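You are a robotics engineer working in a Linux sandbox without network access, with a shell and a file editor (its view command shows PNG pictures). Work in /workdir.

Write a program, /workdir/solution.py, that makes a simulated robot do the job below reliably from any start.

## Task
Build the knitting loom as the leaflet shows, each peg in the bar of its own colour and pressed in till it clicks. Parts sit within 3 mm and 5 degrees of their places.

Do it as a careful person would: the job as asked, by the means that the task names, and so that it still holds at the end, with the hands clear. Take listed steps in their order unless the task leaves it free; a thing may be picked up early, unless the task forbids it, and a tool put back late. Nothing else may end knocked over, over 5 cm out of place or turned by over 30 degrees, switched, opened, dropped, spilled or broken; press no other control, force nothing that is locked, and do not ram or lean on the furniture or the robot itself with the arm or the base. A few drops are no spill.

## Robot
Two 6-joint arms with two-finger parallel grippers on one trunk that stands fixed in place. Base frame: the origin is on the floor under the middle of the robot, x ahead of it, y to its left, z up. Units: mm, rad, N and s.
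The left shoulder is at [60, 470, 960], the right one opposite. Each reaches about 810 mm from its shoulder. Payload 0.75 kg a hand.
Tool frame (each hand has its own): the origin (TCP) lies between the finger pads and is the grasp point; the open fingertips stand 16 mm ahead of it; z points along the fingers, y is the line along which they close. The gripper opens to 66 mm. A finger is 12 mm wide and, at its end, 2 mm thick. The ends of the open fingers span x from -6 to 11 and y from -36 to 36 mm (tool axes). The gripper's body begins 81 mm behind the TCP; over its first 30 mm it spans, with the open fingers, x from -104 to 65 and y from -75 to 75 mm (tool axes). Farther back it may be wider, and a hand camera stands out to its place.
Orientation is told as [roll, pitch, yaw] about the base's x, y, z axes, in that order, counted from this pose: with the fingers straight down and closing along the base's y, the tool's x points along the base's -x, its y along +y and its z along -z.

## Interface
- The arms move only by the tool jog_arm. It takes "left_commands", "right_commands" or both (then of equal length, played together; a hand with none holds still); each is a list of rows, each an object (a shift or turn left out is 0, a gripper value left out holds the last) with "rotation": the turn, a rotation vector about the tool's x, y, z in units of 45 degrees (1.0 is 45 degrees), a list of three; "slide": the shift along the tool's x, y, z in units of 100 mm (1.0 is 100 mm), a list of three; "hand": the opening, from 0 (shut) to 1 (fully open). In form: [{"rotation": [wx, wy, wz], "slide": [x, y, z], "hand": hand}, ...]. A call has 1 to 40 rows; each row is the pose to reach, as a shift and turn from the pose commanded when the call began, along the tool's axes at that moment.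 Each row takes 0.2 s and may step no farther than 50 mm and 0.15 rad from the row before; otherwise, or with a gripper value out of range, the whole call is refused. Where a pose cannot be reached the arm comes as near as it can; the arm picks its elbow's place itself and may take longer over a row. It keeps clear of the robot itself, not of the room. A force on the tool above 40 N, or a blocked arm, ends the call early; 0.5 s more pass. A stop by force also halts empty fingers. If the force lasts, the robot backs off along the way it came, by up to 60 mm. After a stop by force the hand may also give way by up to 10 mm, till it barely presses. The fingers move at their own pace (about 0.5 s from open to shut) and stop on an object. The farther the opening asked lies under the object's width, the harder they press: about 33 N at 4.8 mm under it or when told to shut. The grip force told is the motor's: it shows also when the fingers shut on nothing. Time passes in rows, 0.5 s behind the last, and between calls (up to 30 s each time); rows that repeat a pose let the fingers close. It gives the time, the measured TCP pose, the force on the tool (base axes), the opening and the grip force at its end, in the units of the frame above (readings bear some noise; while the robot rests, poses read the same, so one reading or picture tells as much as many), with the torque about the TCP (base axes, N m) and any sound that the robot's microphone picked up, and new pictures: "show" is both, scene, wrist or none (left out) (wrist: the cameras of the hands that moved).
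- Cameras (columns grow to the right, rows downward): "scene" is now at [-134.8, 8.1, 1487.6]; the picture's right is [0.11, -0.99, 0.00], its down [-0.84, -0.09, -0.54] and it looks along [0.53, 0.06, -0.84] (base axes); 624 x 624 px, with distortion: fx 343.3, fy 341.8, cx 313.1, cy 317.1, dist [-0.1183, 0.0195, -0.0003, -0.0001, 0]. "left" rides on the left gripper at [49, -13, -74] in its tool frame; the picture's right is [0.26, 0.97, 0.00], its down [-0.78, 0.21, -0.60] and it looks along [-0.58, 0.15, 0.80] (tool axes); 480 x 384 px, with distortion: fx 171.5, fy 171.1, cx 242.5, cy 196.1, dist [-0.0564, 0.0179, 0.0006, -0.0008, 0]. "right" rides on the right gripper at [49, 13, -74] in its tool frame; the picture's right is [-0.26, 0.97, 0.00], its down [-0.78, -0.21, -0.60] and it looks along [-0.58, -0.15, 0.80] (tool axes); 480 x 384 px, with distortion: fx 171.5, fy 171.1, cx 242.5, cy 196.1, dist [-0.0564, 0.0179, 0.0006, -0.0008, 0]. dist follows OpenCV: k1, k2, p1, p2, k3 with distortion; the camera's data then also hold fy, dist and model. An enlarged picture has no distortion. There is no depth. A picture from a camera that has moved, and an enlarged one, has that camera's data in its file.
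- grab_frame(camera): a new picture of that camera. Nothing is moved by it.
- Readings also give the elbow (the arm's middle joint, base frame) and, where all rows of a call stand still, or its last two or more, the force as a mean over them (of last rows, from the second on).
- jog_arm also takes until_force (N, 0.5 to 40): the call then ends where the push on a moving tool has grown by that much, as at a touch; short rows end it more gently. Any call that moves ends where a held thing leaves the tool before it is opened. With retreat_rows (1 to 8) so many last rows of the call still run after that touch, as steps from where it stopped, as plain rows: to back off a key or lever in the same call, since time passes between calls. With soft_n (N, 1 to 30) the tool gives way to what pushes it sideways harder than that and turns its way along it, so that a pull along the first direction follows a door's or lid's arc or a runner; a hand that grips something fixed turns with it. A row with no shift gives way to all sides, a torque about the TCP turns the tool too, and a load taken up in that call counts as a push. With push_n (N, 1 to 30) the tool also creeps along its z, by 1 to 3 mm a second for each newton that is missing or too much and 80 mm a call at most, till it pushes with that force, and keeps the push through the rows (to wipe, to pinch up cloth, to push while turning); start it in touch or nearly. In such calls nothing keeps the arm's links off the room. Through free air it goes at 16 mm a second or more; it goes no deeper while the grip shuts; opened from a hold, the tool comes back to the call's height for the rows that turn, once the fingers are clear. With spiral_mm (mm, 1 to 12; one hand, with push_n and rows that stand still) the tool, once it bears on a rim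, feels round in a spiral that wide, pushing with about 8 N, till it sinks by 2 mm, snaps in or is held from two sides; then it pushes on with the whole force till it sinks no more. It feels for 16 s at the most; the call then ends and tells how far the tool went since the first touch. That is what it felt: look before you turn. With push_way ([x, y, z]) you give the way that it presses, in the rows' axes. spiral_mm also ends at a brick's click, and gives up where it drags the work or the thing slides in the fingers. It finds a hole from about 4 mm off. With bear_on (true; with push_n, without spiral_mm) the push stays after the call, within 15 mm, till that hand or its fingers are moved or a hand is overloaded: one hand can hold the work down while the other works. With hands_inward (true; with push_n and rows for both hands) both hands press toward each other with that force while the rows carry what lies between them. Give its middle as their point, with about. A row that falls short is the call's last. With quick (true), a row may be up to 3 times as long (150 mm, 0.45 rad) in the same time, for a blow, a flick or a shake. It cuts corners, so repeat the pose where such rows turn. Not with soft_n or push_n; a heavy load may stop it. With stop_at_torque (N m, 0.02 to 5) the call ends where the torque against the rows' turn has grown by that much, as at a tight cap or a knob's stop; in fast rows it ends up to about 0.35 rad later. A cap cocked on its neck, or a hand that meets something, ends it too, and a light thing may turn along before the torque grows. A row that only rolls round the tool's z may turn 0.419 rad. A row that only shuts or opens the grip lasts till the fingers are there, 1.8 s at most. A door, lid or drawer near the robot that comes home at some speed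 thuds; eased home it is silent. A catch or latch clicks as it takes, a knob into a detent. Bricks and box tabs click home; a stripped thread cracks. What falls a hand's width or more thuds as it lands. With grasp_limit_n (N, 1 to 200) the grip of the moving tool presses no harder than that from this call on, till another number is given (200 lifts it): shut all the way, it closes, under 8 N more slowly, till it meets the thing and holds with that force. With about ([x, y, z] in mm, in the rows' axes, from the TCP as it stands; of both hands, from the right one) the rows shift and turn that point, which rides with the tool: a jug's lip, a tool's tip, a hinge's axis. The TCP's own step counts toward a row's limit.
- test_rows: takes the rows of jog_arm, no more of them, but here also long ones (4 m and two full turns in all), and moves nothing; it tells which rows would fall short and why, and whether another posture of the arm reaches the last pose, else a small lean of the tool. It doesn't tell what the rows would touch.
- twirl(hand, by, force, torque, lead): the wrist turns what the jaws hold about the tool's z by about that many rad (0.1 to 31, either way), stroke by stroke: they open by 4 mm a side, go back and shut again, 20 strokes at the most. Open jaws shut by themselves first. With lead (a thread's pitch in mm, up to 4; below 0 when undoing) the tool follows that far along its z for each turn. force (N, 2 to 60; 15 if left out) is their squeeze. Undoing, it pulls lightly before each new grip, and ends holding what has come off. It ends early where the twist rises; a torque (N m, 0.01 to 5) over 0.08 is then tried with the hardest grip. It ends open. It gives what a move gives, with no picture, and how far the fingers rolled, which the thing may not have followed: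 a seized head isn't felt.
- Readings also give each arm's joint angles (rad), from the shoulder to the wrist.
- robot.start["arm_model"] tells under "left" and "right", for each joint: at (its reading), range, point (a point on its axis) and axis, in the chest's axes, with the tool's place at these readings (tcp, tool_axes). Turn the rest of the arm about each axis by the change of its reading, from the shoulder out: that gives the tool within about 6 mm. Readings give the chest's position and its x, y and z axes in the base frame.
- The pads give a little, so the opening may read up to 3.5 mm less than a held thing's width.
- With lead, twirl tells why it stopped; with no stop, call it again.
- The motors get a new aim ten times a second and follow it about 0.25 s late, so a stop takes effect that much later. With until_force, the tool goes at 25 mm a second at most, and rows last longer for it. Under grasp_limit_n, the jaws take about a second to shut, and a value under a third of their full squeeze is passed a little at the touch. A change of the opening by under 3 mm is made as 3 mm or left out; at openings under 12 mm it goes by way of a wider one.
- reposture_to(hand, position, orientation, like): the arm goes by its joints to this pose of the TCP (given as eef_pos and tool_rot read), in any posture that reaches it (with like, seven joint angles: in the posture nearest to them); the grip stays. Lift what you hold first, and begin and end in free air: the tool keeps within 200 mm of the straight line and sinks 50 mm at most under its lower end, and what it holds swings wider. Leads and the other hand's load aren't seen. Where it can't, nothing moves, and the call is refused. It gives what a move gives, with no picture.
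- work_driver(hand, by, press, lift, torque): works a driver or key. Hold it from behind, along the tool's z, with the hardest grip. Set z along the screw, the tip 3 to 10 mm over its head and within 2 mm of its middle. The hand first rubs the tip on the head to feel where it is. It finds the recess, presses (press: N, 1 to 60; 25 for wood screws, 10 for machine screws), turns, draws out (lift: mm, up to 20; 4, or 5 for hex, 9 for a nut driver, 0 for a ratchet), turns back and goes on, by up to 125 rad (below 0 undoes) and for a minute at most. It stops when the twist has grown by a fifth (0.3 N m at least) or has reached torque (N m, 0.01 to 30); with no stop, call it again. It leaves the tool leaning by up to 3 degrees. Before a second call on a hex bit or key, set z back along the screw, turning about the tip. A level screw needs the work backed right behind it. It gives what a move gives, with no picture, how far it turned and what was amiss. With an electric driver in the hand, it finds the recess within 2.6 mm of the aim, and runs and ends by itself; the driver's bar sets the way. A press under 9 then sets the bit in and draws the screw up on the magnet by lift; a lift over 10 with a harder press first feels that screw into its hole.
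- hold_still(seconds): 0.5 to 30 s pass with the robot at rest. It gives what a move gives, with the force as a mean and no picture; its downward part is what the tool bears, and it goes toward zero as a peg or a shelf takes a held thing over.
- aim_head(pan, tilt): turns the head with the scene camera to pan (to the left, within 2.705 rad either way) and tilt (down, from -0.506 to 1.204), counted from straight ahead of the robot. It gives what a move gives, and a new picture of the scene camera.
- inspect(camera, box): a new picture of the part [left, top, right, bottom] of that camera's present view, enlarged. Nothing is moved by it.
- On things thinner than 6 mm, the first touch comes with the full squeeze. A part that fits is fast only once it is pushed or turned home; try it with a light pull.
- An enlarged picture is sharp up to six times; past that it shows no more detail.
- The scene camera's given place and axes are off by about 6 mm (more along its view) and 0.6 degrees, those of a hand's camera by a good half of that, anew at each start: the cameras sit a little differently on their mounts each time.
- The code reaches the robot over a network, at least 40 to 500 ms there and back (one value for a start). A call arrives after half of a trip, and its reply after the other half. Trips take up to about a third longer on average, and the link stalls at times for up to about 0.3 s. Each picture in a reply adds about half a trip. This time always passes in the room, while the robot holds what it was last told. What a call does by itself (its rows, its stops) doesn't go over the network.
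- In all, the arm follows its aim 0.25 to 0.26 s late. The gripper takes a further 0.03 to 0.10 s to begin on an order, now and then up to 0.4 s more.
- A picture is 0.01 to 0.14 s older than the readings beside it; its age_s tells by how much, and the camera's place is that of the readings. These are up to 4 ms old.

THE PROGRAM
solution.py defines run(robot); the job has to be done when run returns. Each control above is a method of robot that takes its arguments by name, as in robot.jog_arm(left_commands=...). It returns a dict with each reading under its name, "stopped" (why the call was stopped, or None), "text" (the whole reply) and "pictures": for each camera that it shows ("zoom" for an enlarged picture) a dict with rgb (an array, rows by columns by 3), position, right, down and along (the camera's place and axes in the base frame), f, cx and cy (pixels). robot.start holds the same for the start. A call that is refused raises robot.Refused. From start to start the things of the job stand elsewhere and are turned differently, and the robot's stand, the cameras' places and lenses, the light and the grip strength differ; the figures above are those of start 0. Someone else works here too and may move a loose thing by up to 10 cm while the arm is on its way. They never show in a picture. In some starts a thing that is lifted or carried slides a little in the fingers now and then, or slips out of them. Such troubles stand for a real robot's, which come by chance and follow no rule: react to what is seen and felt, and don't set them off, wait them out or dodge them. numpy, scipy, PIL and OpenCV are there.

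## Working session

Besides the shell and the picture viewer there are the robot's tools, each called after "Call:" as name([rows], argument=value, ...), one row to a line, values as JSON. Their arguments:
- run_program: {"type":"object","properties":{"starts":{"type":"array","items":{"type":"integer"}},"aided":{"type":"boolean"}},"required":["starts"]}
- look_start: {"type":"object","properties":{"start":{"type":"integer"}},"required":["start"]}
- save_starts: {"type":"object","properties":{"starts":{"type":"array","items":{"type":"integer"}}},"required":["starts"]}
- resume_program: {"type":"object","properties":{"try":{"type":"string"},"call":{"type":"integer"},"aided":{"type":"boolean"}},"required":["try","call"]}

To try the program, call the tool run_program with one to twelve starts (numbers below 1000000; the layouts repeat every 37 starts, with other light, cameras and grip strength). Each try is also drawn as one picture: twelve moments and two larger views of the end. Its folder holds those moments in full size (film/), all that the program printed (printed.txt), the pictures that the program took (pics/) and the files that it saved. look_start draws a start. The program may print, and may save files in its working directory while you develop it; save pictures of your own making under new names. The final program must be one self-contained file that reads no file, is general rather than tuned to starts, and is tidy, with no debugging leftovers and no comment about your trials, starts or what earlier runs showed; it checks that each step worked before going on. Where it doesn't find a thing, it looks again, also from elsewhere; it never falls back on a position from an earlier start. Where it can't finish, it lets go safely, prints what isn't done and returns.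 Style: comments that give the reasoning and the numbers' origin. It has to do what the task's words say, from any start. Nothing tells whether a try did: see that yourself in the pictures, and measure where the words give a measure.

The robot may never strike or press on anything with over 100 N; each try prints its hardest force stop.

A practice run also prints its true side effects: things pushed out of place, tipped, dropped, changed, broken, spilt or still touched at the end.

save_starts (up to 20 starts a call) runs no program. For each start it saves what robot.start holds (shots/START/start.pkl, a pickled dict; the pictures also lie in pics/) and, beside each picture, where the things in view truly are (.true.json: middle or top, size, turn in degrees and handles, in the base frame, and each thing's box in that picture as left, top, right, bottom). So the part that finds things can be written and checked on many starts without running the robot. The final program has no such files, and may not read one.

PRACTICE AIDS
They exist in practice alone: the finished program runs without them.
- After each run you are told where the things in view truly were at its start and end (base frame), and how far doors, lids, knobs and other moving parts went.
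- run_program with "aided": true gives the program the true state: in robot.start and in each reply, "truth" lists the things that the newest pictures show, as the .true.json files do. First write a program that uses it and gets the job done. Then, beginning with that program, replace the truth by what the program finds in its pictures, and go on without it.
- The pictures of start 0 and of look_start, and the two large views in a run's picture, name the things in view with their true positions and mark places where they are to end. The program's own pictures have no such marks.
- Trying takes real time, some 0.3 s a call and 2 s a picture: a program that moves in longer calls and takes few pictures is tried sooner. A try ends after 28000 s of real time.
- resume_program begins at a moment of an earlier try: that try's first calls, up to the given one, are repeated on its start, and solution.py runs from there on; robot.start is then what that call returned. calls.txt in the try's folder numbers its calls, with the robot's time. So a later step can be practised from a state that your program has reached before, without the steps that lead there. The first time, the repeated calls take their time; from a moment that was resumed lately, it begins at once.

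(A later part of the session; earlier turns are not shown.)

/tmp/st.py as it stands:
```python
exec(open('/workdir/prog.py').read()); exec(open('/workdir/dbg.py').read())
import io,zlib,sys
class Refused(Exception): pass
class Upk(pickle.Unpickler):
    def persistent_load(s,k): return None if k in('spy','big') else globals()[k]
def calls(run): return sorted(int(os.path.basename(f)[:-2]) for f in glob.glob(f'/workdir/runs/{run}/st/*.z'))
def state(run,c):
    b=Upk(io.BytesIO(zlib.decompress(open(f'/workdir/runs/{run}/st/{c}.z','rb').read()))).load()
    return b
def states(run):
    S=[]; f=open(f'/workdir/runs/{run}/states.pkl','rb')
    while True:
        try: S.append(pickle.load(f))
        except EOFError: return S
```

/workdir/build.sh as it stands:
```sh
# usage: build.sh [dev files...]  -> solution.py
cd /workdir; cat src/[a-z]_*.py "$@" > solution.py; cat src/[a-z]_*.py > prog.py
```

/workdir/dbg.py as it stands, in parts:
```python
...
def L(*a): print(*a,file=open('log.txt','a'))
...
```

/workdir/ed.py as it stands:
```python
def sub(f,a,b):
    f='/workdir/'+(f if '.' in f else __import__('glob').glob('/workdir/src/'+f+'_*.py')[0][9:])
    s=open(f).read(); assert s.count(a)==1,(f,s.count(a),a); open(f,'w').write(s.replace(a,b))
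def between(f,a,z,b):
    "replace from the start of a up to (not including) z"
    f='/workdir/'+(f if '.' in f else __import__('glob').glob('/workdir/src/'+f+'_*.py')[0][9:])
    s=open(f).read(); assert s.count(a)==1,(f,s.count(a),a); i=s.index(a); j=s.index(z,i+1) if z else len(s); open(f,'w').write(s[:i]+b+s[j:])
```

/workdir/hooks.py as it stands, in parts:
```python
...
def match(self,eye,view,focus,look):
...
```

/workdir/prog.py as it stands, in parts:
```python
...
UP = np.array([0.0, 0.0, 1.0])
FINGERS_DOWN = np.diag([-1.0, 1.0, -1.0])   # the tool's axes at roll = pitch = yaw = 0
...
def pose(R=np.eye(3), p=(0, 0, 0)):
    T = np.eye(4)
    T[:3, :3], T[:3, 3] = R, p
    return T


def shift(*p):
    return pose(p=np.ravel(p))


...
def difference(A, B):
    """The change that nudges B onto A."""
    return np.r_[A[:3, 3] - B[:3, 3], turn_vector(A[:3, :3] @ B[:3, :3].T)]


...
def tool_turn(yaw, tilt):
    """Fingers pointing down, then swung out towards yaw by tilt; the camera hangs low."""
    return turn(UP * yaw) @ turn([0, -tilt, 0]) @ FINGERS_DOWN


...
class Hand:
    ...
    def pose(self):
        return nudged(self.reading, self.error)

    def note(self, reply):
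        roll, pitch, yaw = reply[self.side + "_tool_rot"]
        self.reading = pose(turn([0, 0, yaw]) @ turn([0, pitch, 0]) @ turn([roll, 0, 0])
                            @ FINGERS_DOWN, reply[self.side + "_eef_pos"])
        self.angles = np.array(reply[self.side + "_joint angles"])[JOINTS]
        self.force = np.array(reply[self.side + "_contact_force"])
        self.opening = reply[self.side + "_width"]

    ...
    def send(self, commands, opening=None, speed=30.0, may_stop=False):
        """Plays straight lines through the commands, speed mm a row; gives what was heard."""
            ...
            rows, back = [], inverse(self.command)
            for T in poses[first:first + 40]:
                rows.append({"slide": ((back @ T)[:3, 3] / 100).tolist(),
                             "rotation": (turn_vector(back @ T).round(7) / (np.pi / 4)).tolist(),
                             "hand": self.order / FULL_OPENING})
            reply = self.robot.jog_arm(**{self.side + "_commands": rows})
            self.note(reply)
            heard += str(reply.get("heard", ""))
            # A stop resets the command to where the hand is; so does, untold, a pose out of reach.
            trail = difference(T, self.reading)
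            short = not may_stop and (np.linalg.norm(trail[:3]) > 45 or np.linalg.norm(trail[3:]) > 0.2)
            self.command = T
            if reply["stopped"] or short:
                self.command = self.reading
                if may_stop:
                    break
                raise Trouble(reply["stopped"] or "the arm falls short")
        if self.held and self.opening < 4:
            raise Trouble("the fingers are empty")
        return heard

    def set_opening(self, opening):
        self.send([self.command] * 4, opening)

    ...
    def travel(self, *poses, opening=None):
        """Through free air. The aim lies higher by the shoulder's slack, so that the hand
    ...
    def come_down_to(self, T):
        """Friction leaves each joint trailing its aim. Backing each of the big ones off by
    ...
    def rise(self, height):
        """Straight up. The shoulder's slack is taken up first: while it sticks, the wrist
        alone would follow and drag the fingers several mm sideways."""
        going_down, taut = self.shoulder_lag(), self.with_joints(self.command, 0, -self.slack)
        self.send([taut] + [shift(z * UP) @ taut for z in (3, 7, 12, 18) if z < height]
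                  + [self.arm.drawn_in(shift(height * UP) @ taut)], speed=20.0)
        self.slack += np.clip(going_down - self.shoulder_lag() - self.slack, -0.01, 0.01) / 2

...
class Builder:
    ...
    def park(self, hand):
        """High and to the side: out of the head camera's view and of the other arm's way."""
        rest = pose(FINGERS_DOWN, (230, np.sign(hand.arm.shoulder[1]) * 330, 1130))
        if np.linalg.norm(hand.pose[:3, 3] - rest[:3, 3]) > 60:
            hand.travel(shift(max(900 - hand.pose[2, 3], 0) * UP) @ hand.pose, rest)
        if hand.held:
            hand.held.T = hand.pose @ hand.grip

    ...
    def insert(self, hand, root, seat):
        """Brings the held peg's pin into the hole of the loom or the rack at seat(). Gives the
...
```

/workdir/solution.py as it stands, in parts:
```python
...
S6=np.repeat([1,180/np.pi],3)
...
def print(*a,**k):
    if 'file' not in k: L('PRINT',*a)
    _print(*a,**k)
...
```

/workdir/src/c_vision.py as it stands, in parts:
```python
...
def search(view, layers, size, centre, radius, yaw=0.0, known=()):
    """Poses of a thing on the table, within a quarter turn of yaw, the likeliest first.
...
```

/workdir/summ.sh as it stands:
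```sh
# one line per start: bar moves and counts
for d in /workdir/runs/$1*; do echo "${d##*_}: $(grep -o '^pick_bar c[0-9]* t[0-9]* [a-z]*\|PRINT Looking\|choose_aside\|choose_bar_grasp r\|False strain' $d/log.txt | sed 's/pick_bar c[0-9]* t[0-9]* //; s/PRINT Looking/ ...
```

```bash
cd /workdir; d=runs/040_start151; grep -n "^pick_peg\|^insert\|miss\|choose_peg\|TEXT\|press" $d/log.txt | sed -n '/pick_peg/,$p' | sed 's/  */ /g; s/^[0-9]*: *//' | cut -c1-100 | head -60; grep choose_site $d/log.txt; ls $d | grep -v "jpg" | head -20
```

```text
pick_peg c195 t321 (1, 3, -45.0, 45.0)
choose_peg right [486.23 -57.52] yaw 0.68 off -0.09 tilt 0.55 
miss 1.23 h25.9 a0.4 F[1. 1. 4.] w21.4 lag[-1.2 2.2 2.7] 
miss 0.52 h25.6 a0.3 F[1. 2. 3.] w21.4 lag[-0.9 2.3 2.9] 
miss 1.23 h-0.1 a0.3 F[1. 2. 3.] w21.4 lag[-0.9 2.3 2.9] 
insert c209 t347 right teal bar
miss 1.43 h32.0 a0.5 F[1. 3. 2.] w9.0 lag[-0.6 2.6 8.5] 
miss 0.47 h19.7 a0.3 F[0. 2. 4.] w9.0 lag[-0.8 2.4 8. ] 
miss 0.29 h10.7 a0.8 F[-1. -1. 7.] w9.0 lag[-0.8 2.4 8. ] 
TEXT 219 jog_arm heard: snap
press 16 snap F[-5.3 -8.8 18.4] (5.4s)
pick_peg c222 t370 (1, 4, 45.0, 45.0)
choose_peg right [565.81 -73. ] yaw 0.67 off 0.00 tilt 0.55 
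miss 0.52 h24.8 a0.1 F[2. 2. 3.] w21.0 lag[-0.9 2.2 2.5] 
miss 1.54 h0.4 a0.1 F[1. 0. 3.] w21.0 lag[-0.9 2.2 2.5] 
insert c232 t386 right teal bar
miss 0.78 h30.0 a0.4 F[1. 1. 3.] w9.0 lag[-0.4 2.7 5.9] 
miss 0.88 h17.6 a0.2 F[0. 2. 3.] w9.0 lag[-0. 2.9 6.7] 
miss 0.74 h20.0 a0.3 F[1. 3. 3.] w9.0 lag[-0.4 2.8 6.1] 
miss 0.59 h10.8 a1.0 F[-2. 1. 6.] w9.0 lag[-0.4 2.8 6.1] 
TEXT 244 jog_arm heard: snap
press 16 snap F[ 3.6 5.6 22.3] (7.6s)
pick_peg c247 t412 (2, 3, -45.0, -45.0)
choose_peg right [530.67 -83.78] yaw 0.69 off 0.00 tilt 0.45 
miss 2.93 h24.6 a0.3 F[1. 1. 3.] w21.2 lag[-0. 2.6 3.3] 
miss 0.64 h26.8 a0.3 F[1. 3. 3.] w21.2 lag[-0.2 2.6 2.9] 
miss 0.83 h-0.0 a0.2 F[1. 2. 3.] w21.2 lag[-0.2 2.6 2.9] 
insert c259 t432 right teal bar
miss 1.64 h31.6 a3.6 F[1. 2. 3.] w8.8 lag[-1.8 2. 5.8] 
miss 0.44 h16.8 a0.6 F[1. 2. 3.] w8.8 lag[-1.8 1.7 6.7] 
miss 0.26 h10.0 a0.9 F[-1. -3. 8.] w8.8 lag[-1.8 1.7 6.7] 
TEXT 269 jog_arm heard: snap
press 16 snap F[-2.3 -4.1 20.9] (6.4s)
pick_peg c272 t454 (2, 4, 45.0, -45.0)
choose_peg right [415.61 -79.42] yaw 0.65 off -0.18 tilt 0.45 
miss 0.95 h26.1 a0.2 F[1. 2. 4.] w20.8 lag[-1.4 2.2 2.7] 
miss 0.39 h-0.4 a0.2 F[0. 2. 4.] w20.8 lag[-1.4 2.2 2.7] 
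insert c282 t470 right teal bar
miss 1.77 h32.5 a0.4 F[0. 1. 4.] w8.8 lag[-1.1 2.8 4.3] 
miss 0.63 h17.9 a0.3 F[1. 2. 4.] w8.8 lag[-0.7 3. 4.6] 
miss 0.87 h7.7 a0.7 F[-2. -2. 7.] w8.8 lag[-0.7 3. 4.6] 
TEXT 292 jog_arm heard: snap
press 16 snap F[ 1.3 2.3 23.4] (5.6s)
pick_peg c295 t492 (1, 1, -15.0, 45.0)
choose_peg right [ 461.63 -105.15] yaw 0.74 off 0.00 tilt 0.45 
miss 1.03 h25.3 a0.1 F[1. 2. 3.] w20.8 lag[-0.6 2.1 2.4] 
miss 0.52 h-0.4 a0.2 F[0. 2. 4.] w20.8 lag[-0.6 2.1 2.4] 
insert c305 t507 right teal bar
miss 1.33 h29.6 a0.3 F[1. 3. 3.] w8.8 lag[-0.4 3.6 10.3] 
miss 0.59 h20.1 a0.2 F[1. 3. 4.] w8.8 lag[-0.2 3.3 9.7] 
miss 0.25 h10.4 a0.5 F[-3. -7. 8.] w8.8 lag[-0.2 3.3 9.7] 
TEXT 315 jog_arm heard: snap
press 16 snap F[ 2.3 6.4 21.3] (7.0s)
pick_peg c321 t536 (1, 1, 15.0, 45.0)
choose_peg right [588.08 -28.43] yaw 0.52 off -0.18 tilt 0.65 
pick_peg c326 t547 (1, 1, 15.0, 45.0)
choose_peg right [587.8 -28.53] yaw 0.61 off -0.09 tilt 0.65 
pick_peg c331 t558 (1, 1, 15.0, 45.0)
choose_peg right [587.52 -28.6 ] yaw 0.61 off -0.09 tilt 0.65 
pick_peg c336 t568 (1, 1, 15.0, 45.0)
      choose_site 364.0 40.0 -34.4 (0.5s)
calls.txt
film
film.png
log.txt
pics
printed.txt
solution.py
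st
states.pkl
```

```bash
cd /workdir; cat > /tmp/b3.py <<'E'
exec(open('/tmp/st.py').read())
run='040_start151'
for c in calls(run)[-14:]:
    b=state(run,c); h=b.hands[1]; print(c,h.slack.round(3),(difference(h.command,h.reading)*S6).round(1),h.reading[:3,3].round())
E
python3 /tmp/b3.py
cat > x1.py <<'E'
def run(robot):
    b=Builder(robot); h=b.hands[1]
    def show(t): print(t,(difference(h.command,h.reading)*np.repeat([1,57.3],3)).round(1),h.reading[:3,3].round(1))
    def txt(r): print('  |',' | '.join(l[:160] for l in r['text'].split('\n') if not l.startswith(('left','right_c','right_ft','right_w','right_g','right_j','right_el','chest','clock','head'))))
    b.park(h); show('parked')
    T=pose(tool_turn(0.8,0.5),(420,-40,880)); h.travel(T); show('out'); h.come_down_to(T); show('down'); h.rise(45); show('up')
    b.park(h); show('parked'); true=h.command
    r=robot.hold_still(seconds=0.5); h.note(r)
    def repost(p,like):
        r=robot.reposture_to(hand='right',position=list(p),orientation=[0,0,0],**like); txt(r); h.note(r); h.command=pose(FINGERS_DOWN,p); show('repost')
    repost([230,-330,1130],dict(like=list(r['right_joint angles'])))
    h.send([h.command]*3); show('zero')
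    h.travel(T); show('out'); h.come_down_to(T); show('down'); h.rise(45); show('up')
    h.command=h.reading
    b.park(h); show('parked desync')
    repost([230,-330,1130],{})
    h.travel(T); show('out'); h.come_down_to(T); show('down'); h.rise(45); show('up')
    rows=[{"slide":[0,0,0.4*i]} for i in range(1,3)]
    txt(robot.test_rows(right_commands=rows))
    b.park(h); show('parked')
E
cat prog.py x1.py > solution.py
```

```text
Traceback (most recent call last):
  File "/tmp/b3.py", line 4, in <module>
    b=state(run,c); h=b.hands[1]; print(c,h.slack.round(3),(difference(h.command,h.reading)*S6).round(1),h.reading[:3,3].round())
                                          ^^^^^^^^^^^^^
AttributeError: 'float' object has no attribute 'round'
```

Call:
run_program(starts=[151], aided=true)

```text
start 151: the program ran to its end; ended at 45 s after 18 calls; force stops 0; side effects: none; picture: runs/041_start151/film.png
truly, at the start (base frame, mm): loom bar middle [460.0, 190.0, 749.0], turned 9.0 degrees; loom bar middle [464.0, 98.0, 749.0], turned -32.0 degrees; loom bar middle [332.0, 164.0, 749.0], turned 84.0 degrees; loom bar middle [611.0, 116.0, 749.0], turned 85.0 degrees; loom peg middle [457.0, -103.0, 770.0], turned 106.0 degrees; loom peg middle [561.0, -74.0, 770.0], turned 106.0 degrees; loom peg middle [412.0, -76.0, 770.0], turned 106.0 degrees; loom peg middle [516.0, -47.0, 770.0], turned 106.0 degrees; loom peg middle [482.0, -57.0, 770.0], turned 106.0 degrees; loom peg middle [586.0, -27.0, 770.0], turned 106.0 degrees; loom peg middle [527.0, -83.0, 770.0], turned 106.0 degrees; loom peg middle [596.0, -64.0, 770.0], turned 106.0 degrees; loom peg middle [447.0, -66.0, 770.0], turned 106.0 degrees; loom peg middle [492.0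, -93.0, 770.0], turned 106.0 degrees; loom peg middle [551.0, -37.0, 770.0], turned 106.0 degrees; loom peg middle [423.0, -113.0, 770.0], turned 106.0 degrees
truly, at the end (base frame, mm): loom bar middle [460.0, 190.0, 749.0], turned 9.0 degrees; loom bar middle [464.0, 98.0, 749.0], turned -32.0 degrees; loom bar middle [332.0, 164.0, 749.0], turned 84.0 degrees; loom bar middle [611.0, 116.0, 749.0], turned 85.0 degrees; loom peg middle [457.0, -103.0, 770.0], turned 106.0 degrees; loom peg middle [561.0, -74.0, 770.0], turned 106.0 degrees; loom peg middle [412.0, -76.0, 770.0], turned 106.0 degrees; loom peg middle [516.0, -47.0, 770.0], turned 106.0 degrees; loom peg middle [482.0, -57.0, 770.0], turned 106.0 degrees; loom peg middle [586.0, -27.0, 770.0], turned 106.0 degrees; loom peg middle [527.0, -83.0, 770.0], turned 106.0 degrees; loom peg middle [596.0, -64.0, 770.0], turned 106.0 degrees; loom peg middle [447.0, -66.0, 770.0], turned 106.0 degrees; loom peg middle [492.0, -93.0, 770.0], turned 106.0 degrees; loom peg middle [551.0, -37.0, 770.0], turned 106.0 degrees; loom peg middle [423.0, -113.0, 770.0], turned 106.0 degrees
parked [ 2.  -1.4  4.3  0.9  0.2  0. ] [ 228.  -328.6 1127.5]
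out [ 2.7  9.7  8.9  1.9 -0.2  0.3] [417.3 -49.7 886.5]
down [-1.   2.3  3.3  1.1  0.4 -0.1] [421.  -42.3 869.7]
up [ 0.7  5.9 31.4  3.3 -1.1  0. ] [421.2 -43.5 909.1]
parked [ 2.6 -5.3 10.2  1.9 -0.1 -0.4] [ 227.4 -324.7 1121.7]
  | right_eef_pos: [230.5, -329.8, 1123.2] | right_tool_rot: [-0.019, 0.014, 0.0]
repost [-0.5 -0.2  6.8  1.1 -0.8 -0. ] [ 230.5 -329.8 1123.2]
zero [-0.7 -0.1  6.5  1.  -0.8  0.1] [ 230.7 -329.9 1123.5]
out [ 2.8  8.3  9.1  1.1 -0.8  0.2] [417.2 -48.3 886.5]
down [ 1.2  0.3  2.6  0.4 -0.2 -0.3] [418.8 -40.3 870.4]
up [ 1.7  3.2 31.   2.5 -1.8  0.3] [420.2 -40.8 909.7]
parked desync [-0.1  3.5 -3.8 -1.4  0.6 -0.5] [ 230.1 -333.5 1136.3]
  | right_eef_pos: [229.0, -331.2, 1131.0] | right_tool_rot: [0.005, 0.003, 0.002]
repost [ 1.   1.2 -1.  -0.3 -0.2 -0.1] [ 229.  -331.2 1131. ]
out [ 3.4  7.7  8.4  1.1 -0.8  0.5] [416.6 -47.7 888.7]
down [ 3.1  0.7  2.2  0.3 -0.3 -0.1] [416.9 -40.7 870.8]
up [ 2.1  3.7 30.6  2.8 -2.1  0.1] [419.9 -41.2 911.6]
  | every row is in reach
parked [-3.8 -0.9 10.6  1.3 -1.  -0.4] [ 233.8 -329.1 1122.7]
```

```bash
cd /workdir; cat > e1.py <<'E'
from ed import *
sub('d','''            # A stop resets the command to where the hand is; so does, untold, a pose out of reach.
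            trail = difference(T, self.reading)
            short = not may_stop and (np.linalg.norm(trail[:3]) > 45 or np.linalg.norm(trail[3:]) > 0.2)
''','''            # A stop resets the command to where the hand is; so does, untold, a pose out of reach.
            # Sag and friction alone leave the hand up to 50 mm behind.
            trail = difference(T, self.reading)
            short = not may_stop and (np.linalg.norm(trail[:3]) > 60 or np.linalg.norm(trail[3:]) > 0.25)
''')
sub('d','''    def set_opening(self, opening):
''','''    def rest_at(self, position):
        """Rows count from the robot's last command, of which we can lose track. This move is
        given in the base frame, so after it the command is known again."""
        reply = self.robot.reposture_to(hand=self.side, position=position.tolist(), orientation=[0, 0, 0],
                                        like=np.insert(self.angles, 2, 0).tolist())
        self.note(reply)
        self.command = self.reading if reply["stopped"] else pose(FINGERS_DOWN, position)

    def set_opening(self, opening):
''')
sub('g','''        if np.linalg.norm(hand.pose[:3, 3] - rest[:3, 3]) > 60:
            hand.travel(shift(max(900 - hand.pose[2, 3], 0) * UP) @ hand.pose, rest)
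''','''        if not np.allclose(hand.command, rest):
            hand.travel(shift(max(900 - hand.pose[2, 3], 0) * UP) @ hand.pose, rest)
            hand.rest_at(rest[:3, 3])
''')
E
python3 e1.py; rm e1.py x1.py; sh build.sh dbg.py hooks.py
cat > /tmp/lags.py <<'E'
import glob,re,sys,numpy as np
for d in sorted(glob.glob('/workdir/runs/%s_*'%sys.argv[1])):
    side=None; L={'l':[],'r':[]}
    for l in open(d+'/log.txt'):
        m=re.match(r' v\d+ c\d+ ([lr]) ',l)
        if m: side=m[1]
        m=re.search(r'lag\[(.*)\]',l)
        if m: L[side].append([float(x) for x in m[1].split()])
    print(d[-3:],*['%s %s..%s'%(s,np.min(v,0).round().astype(int),np.max(v,0).round().astype(int)) for s,v in L.items() if v])
E
python3 /tmp/lags.py 040; sh summ.sh 040
```

```text
148 l [-3  2 -7]..[ 0  4 -4] r [ -2  -5 -10]..[ 0 -2 -6]
149 l [-4  1 -7]..[-2  4 -4] r [-1 -4 -8]..[ 0 -2 -7]
150 l [-3  4 -8]..[ 0  7 -6] r [ -3  -5 -11]..[-1 -3 -7]
151 l [-5  3 -8]..[-1  6 -5] r [-2  2  2]..[ 0  4 10]
152 l [-3  2 -7]..[ 0  4 -2]
153 l [-4  2 -8]..[-1  5 -5] r [-2 -4 -9]..[ 0 -2 -6]
154 l [-2  1 -8]..[ 0  4 -4] r [-2 -4 -9]..[ 0 -2 -6]
155 l [-4  3 -8]..[-1  5 -6] r [ 0 -5 -9]..[ 2 -3 -8]
156 l [-3  2 -8]..[ 0  5 -7] r [-1 -4 -8]..[ 1 -1 -2]
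157 l [-3  2 -7]..[ 0  6 -3] r [ -2  -4 -10]..[-1 -2 -7]
158 l [ -4   0 -11]..[-1  3 -4] r [ 1 -4 -6]..[ 4 -1 -3]
159 l [-5  2 -8]..[-2  5 -6] r [-1 -4 -9]..[ 1 -3 -6]
start148: yellow> teal pink yellow purple~> purple  | pink 0.6 0.2 | NO 0 END calls 464 clock 886.6 real 1201
start149: yellow> teal pink yellow ! yellow purple~> purple  | pink 0.8 0.2 | NO 2 END calls 476 clock 838.6 real 1175
start150: yellow> pink> teal pink yellow purple  | pink 0.5 0.2 | NO 0 END calls 489 clock 811.2 real 1200
start151: yellow> teal ! teal pink yellow purple~> purple ! ! ! ! ! ! ! !  | pink 1.1 0.6 0.2 | NO 2 END calls 360 clock 623.0 real 794
start152: teal pink pink pink yellow purple ! purple~> purple  | pink 2.3 1.7 1.3 0.4 | NO 2 END calls 536 clock 838.5 real 1229
start153: yellow> teal pink yellow purple  | pink 0.4 0.6 0.4 | NO 0 END calls 436 clock 782.4 real 1122
start154: yellow> pink> teal pink yellow purple  | pink 0.9 0.5 | NO 3 END calls 514 clock 1023.0 real 1417
start155: yellow ! yellow> teal pink yellow purple~> purple  | pink 0.6 0.3 | NO 2 END calls 470 clock 793.8 real 1237
start156: yellow> teal pink yellow purple~> purple  | pink 0.8 0.3 | NO 0 END calls 469 clock 780.7 real 1135
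start157: yellow> teal pink yellow purple~> purple  | pink 0.8 0.6 0.2 | NO 0 END calls 477 clock 891.5 real 1249
start158: yellow> teal pink yellow purple ! purple  | pink 0.6 0.3 0.5 | NO 1 END calls 502 clock 972.7 real 1407
start159: yellow> teal pink ! pink yellow purple  | pink 0.7 0.8 0.1 | NO 2 END calls 459 clock 945.6 real 1418
```

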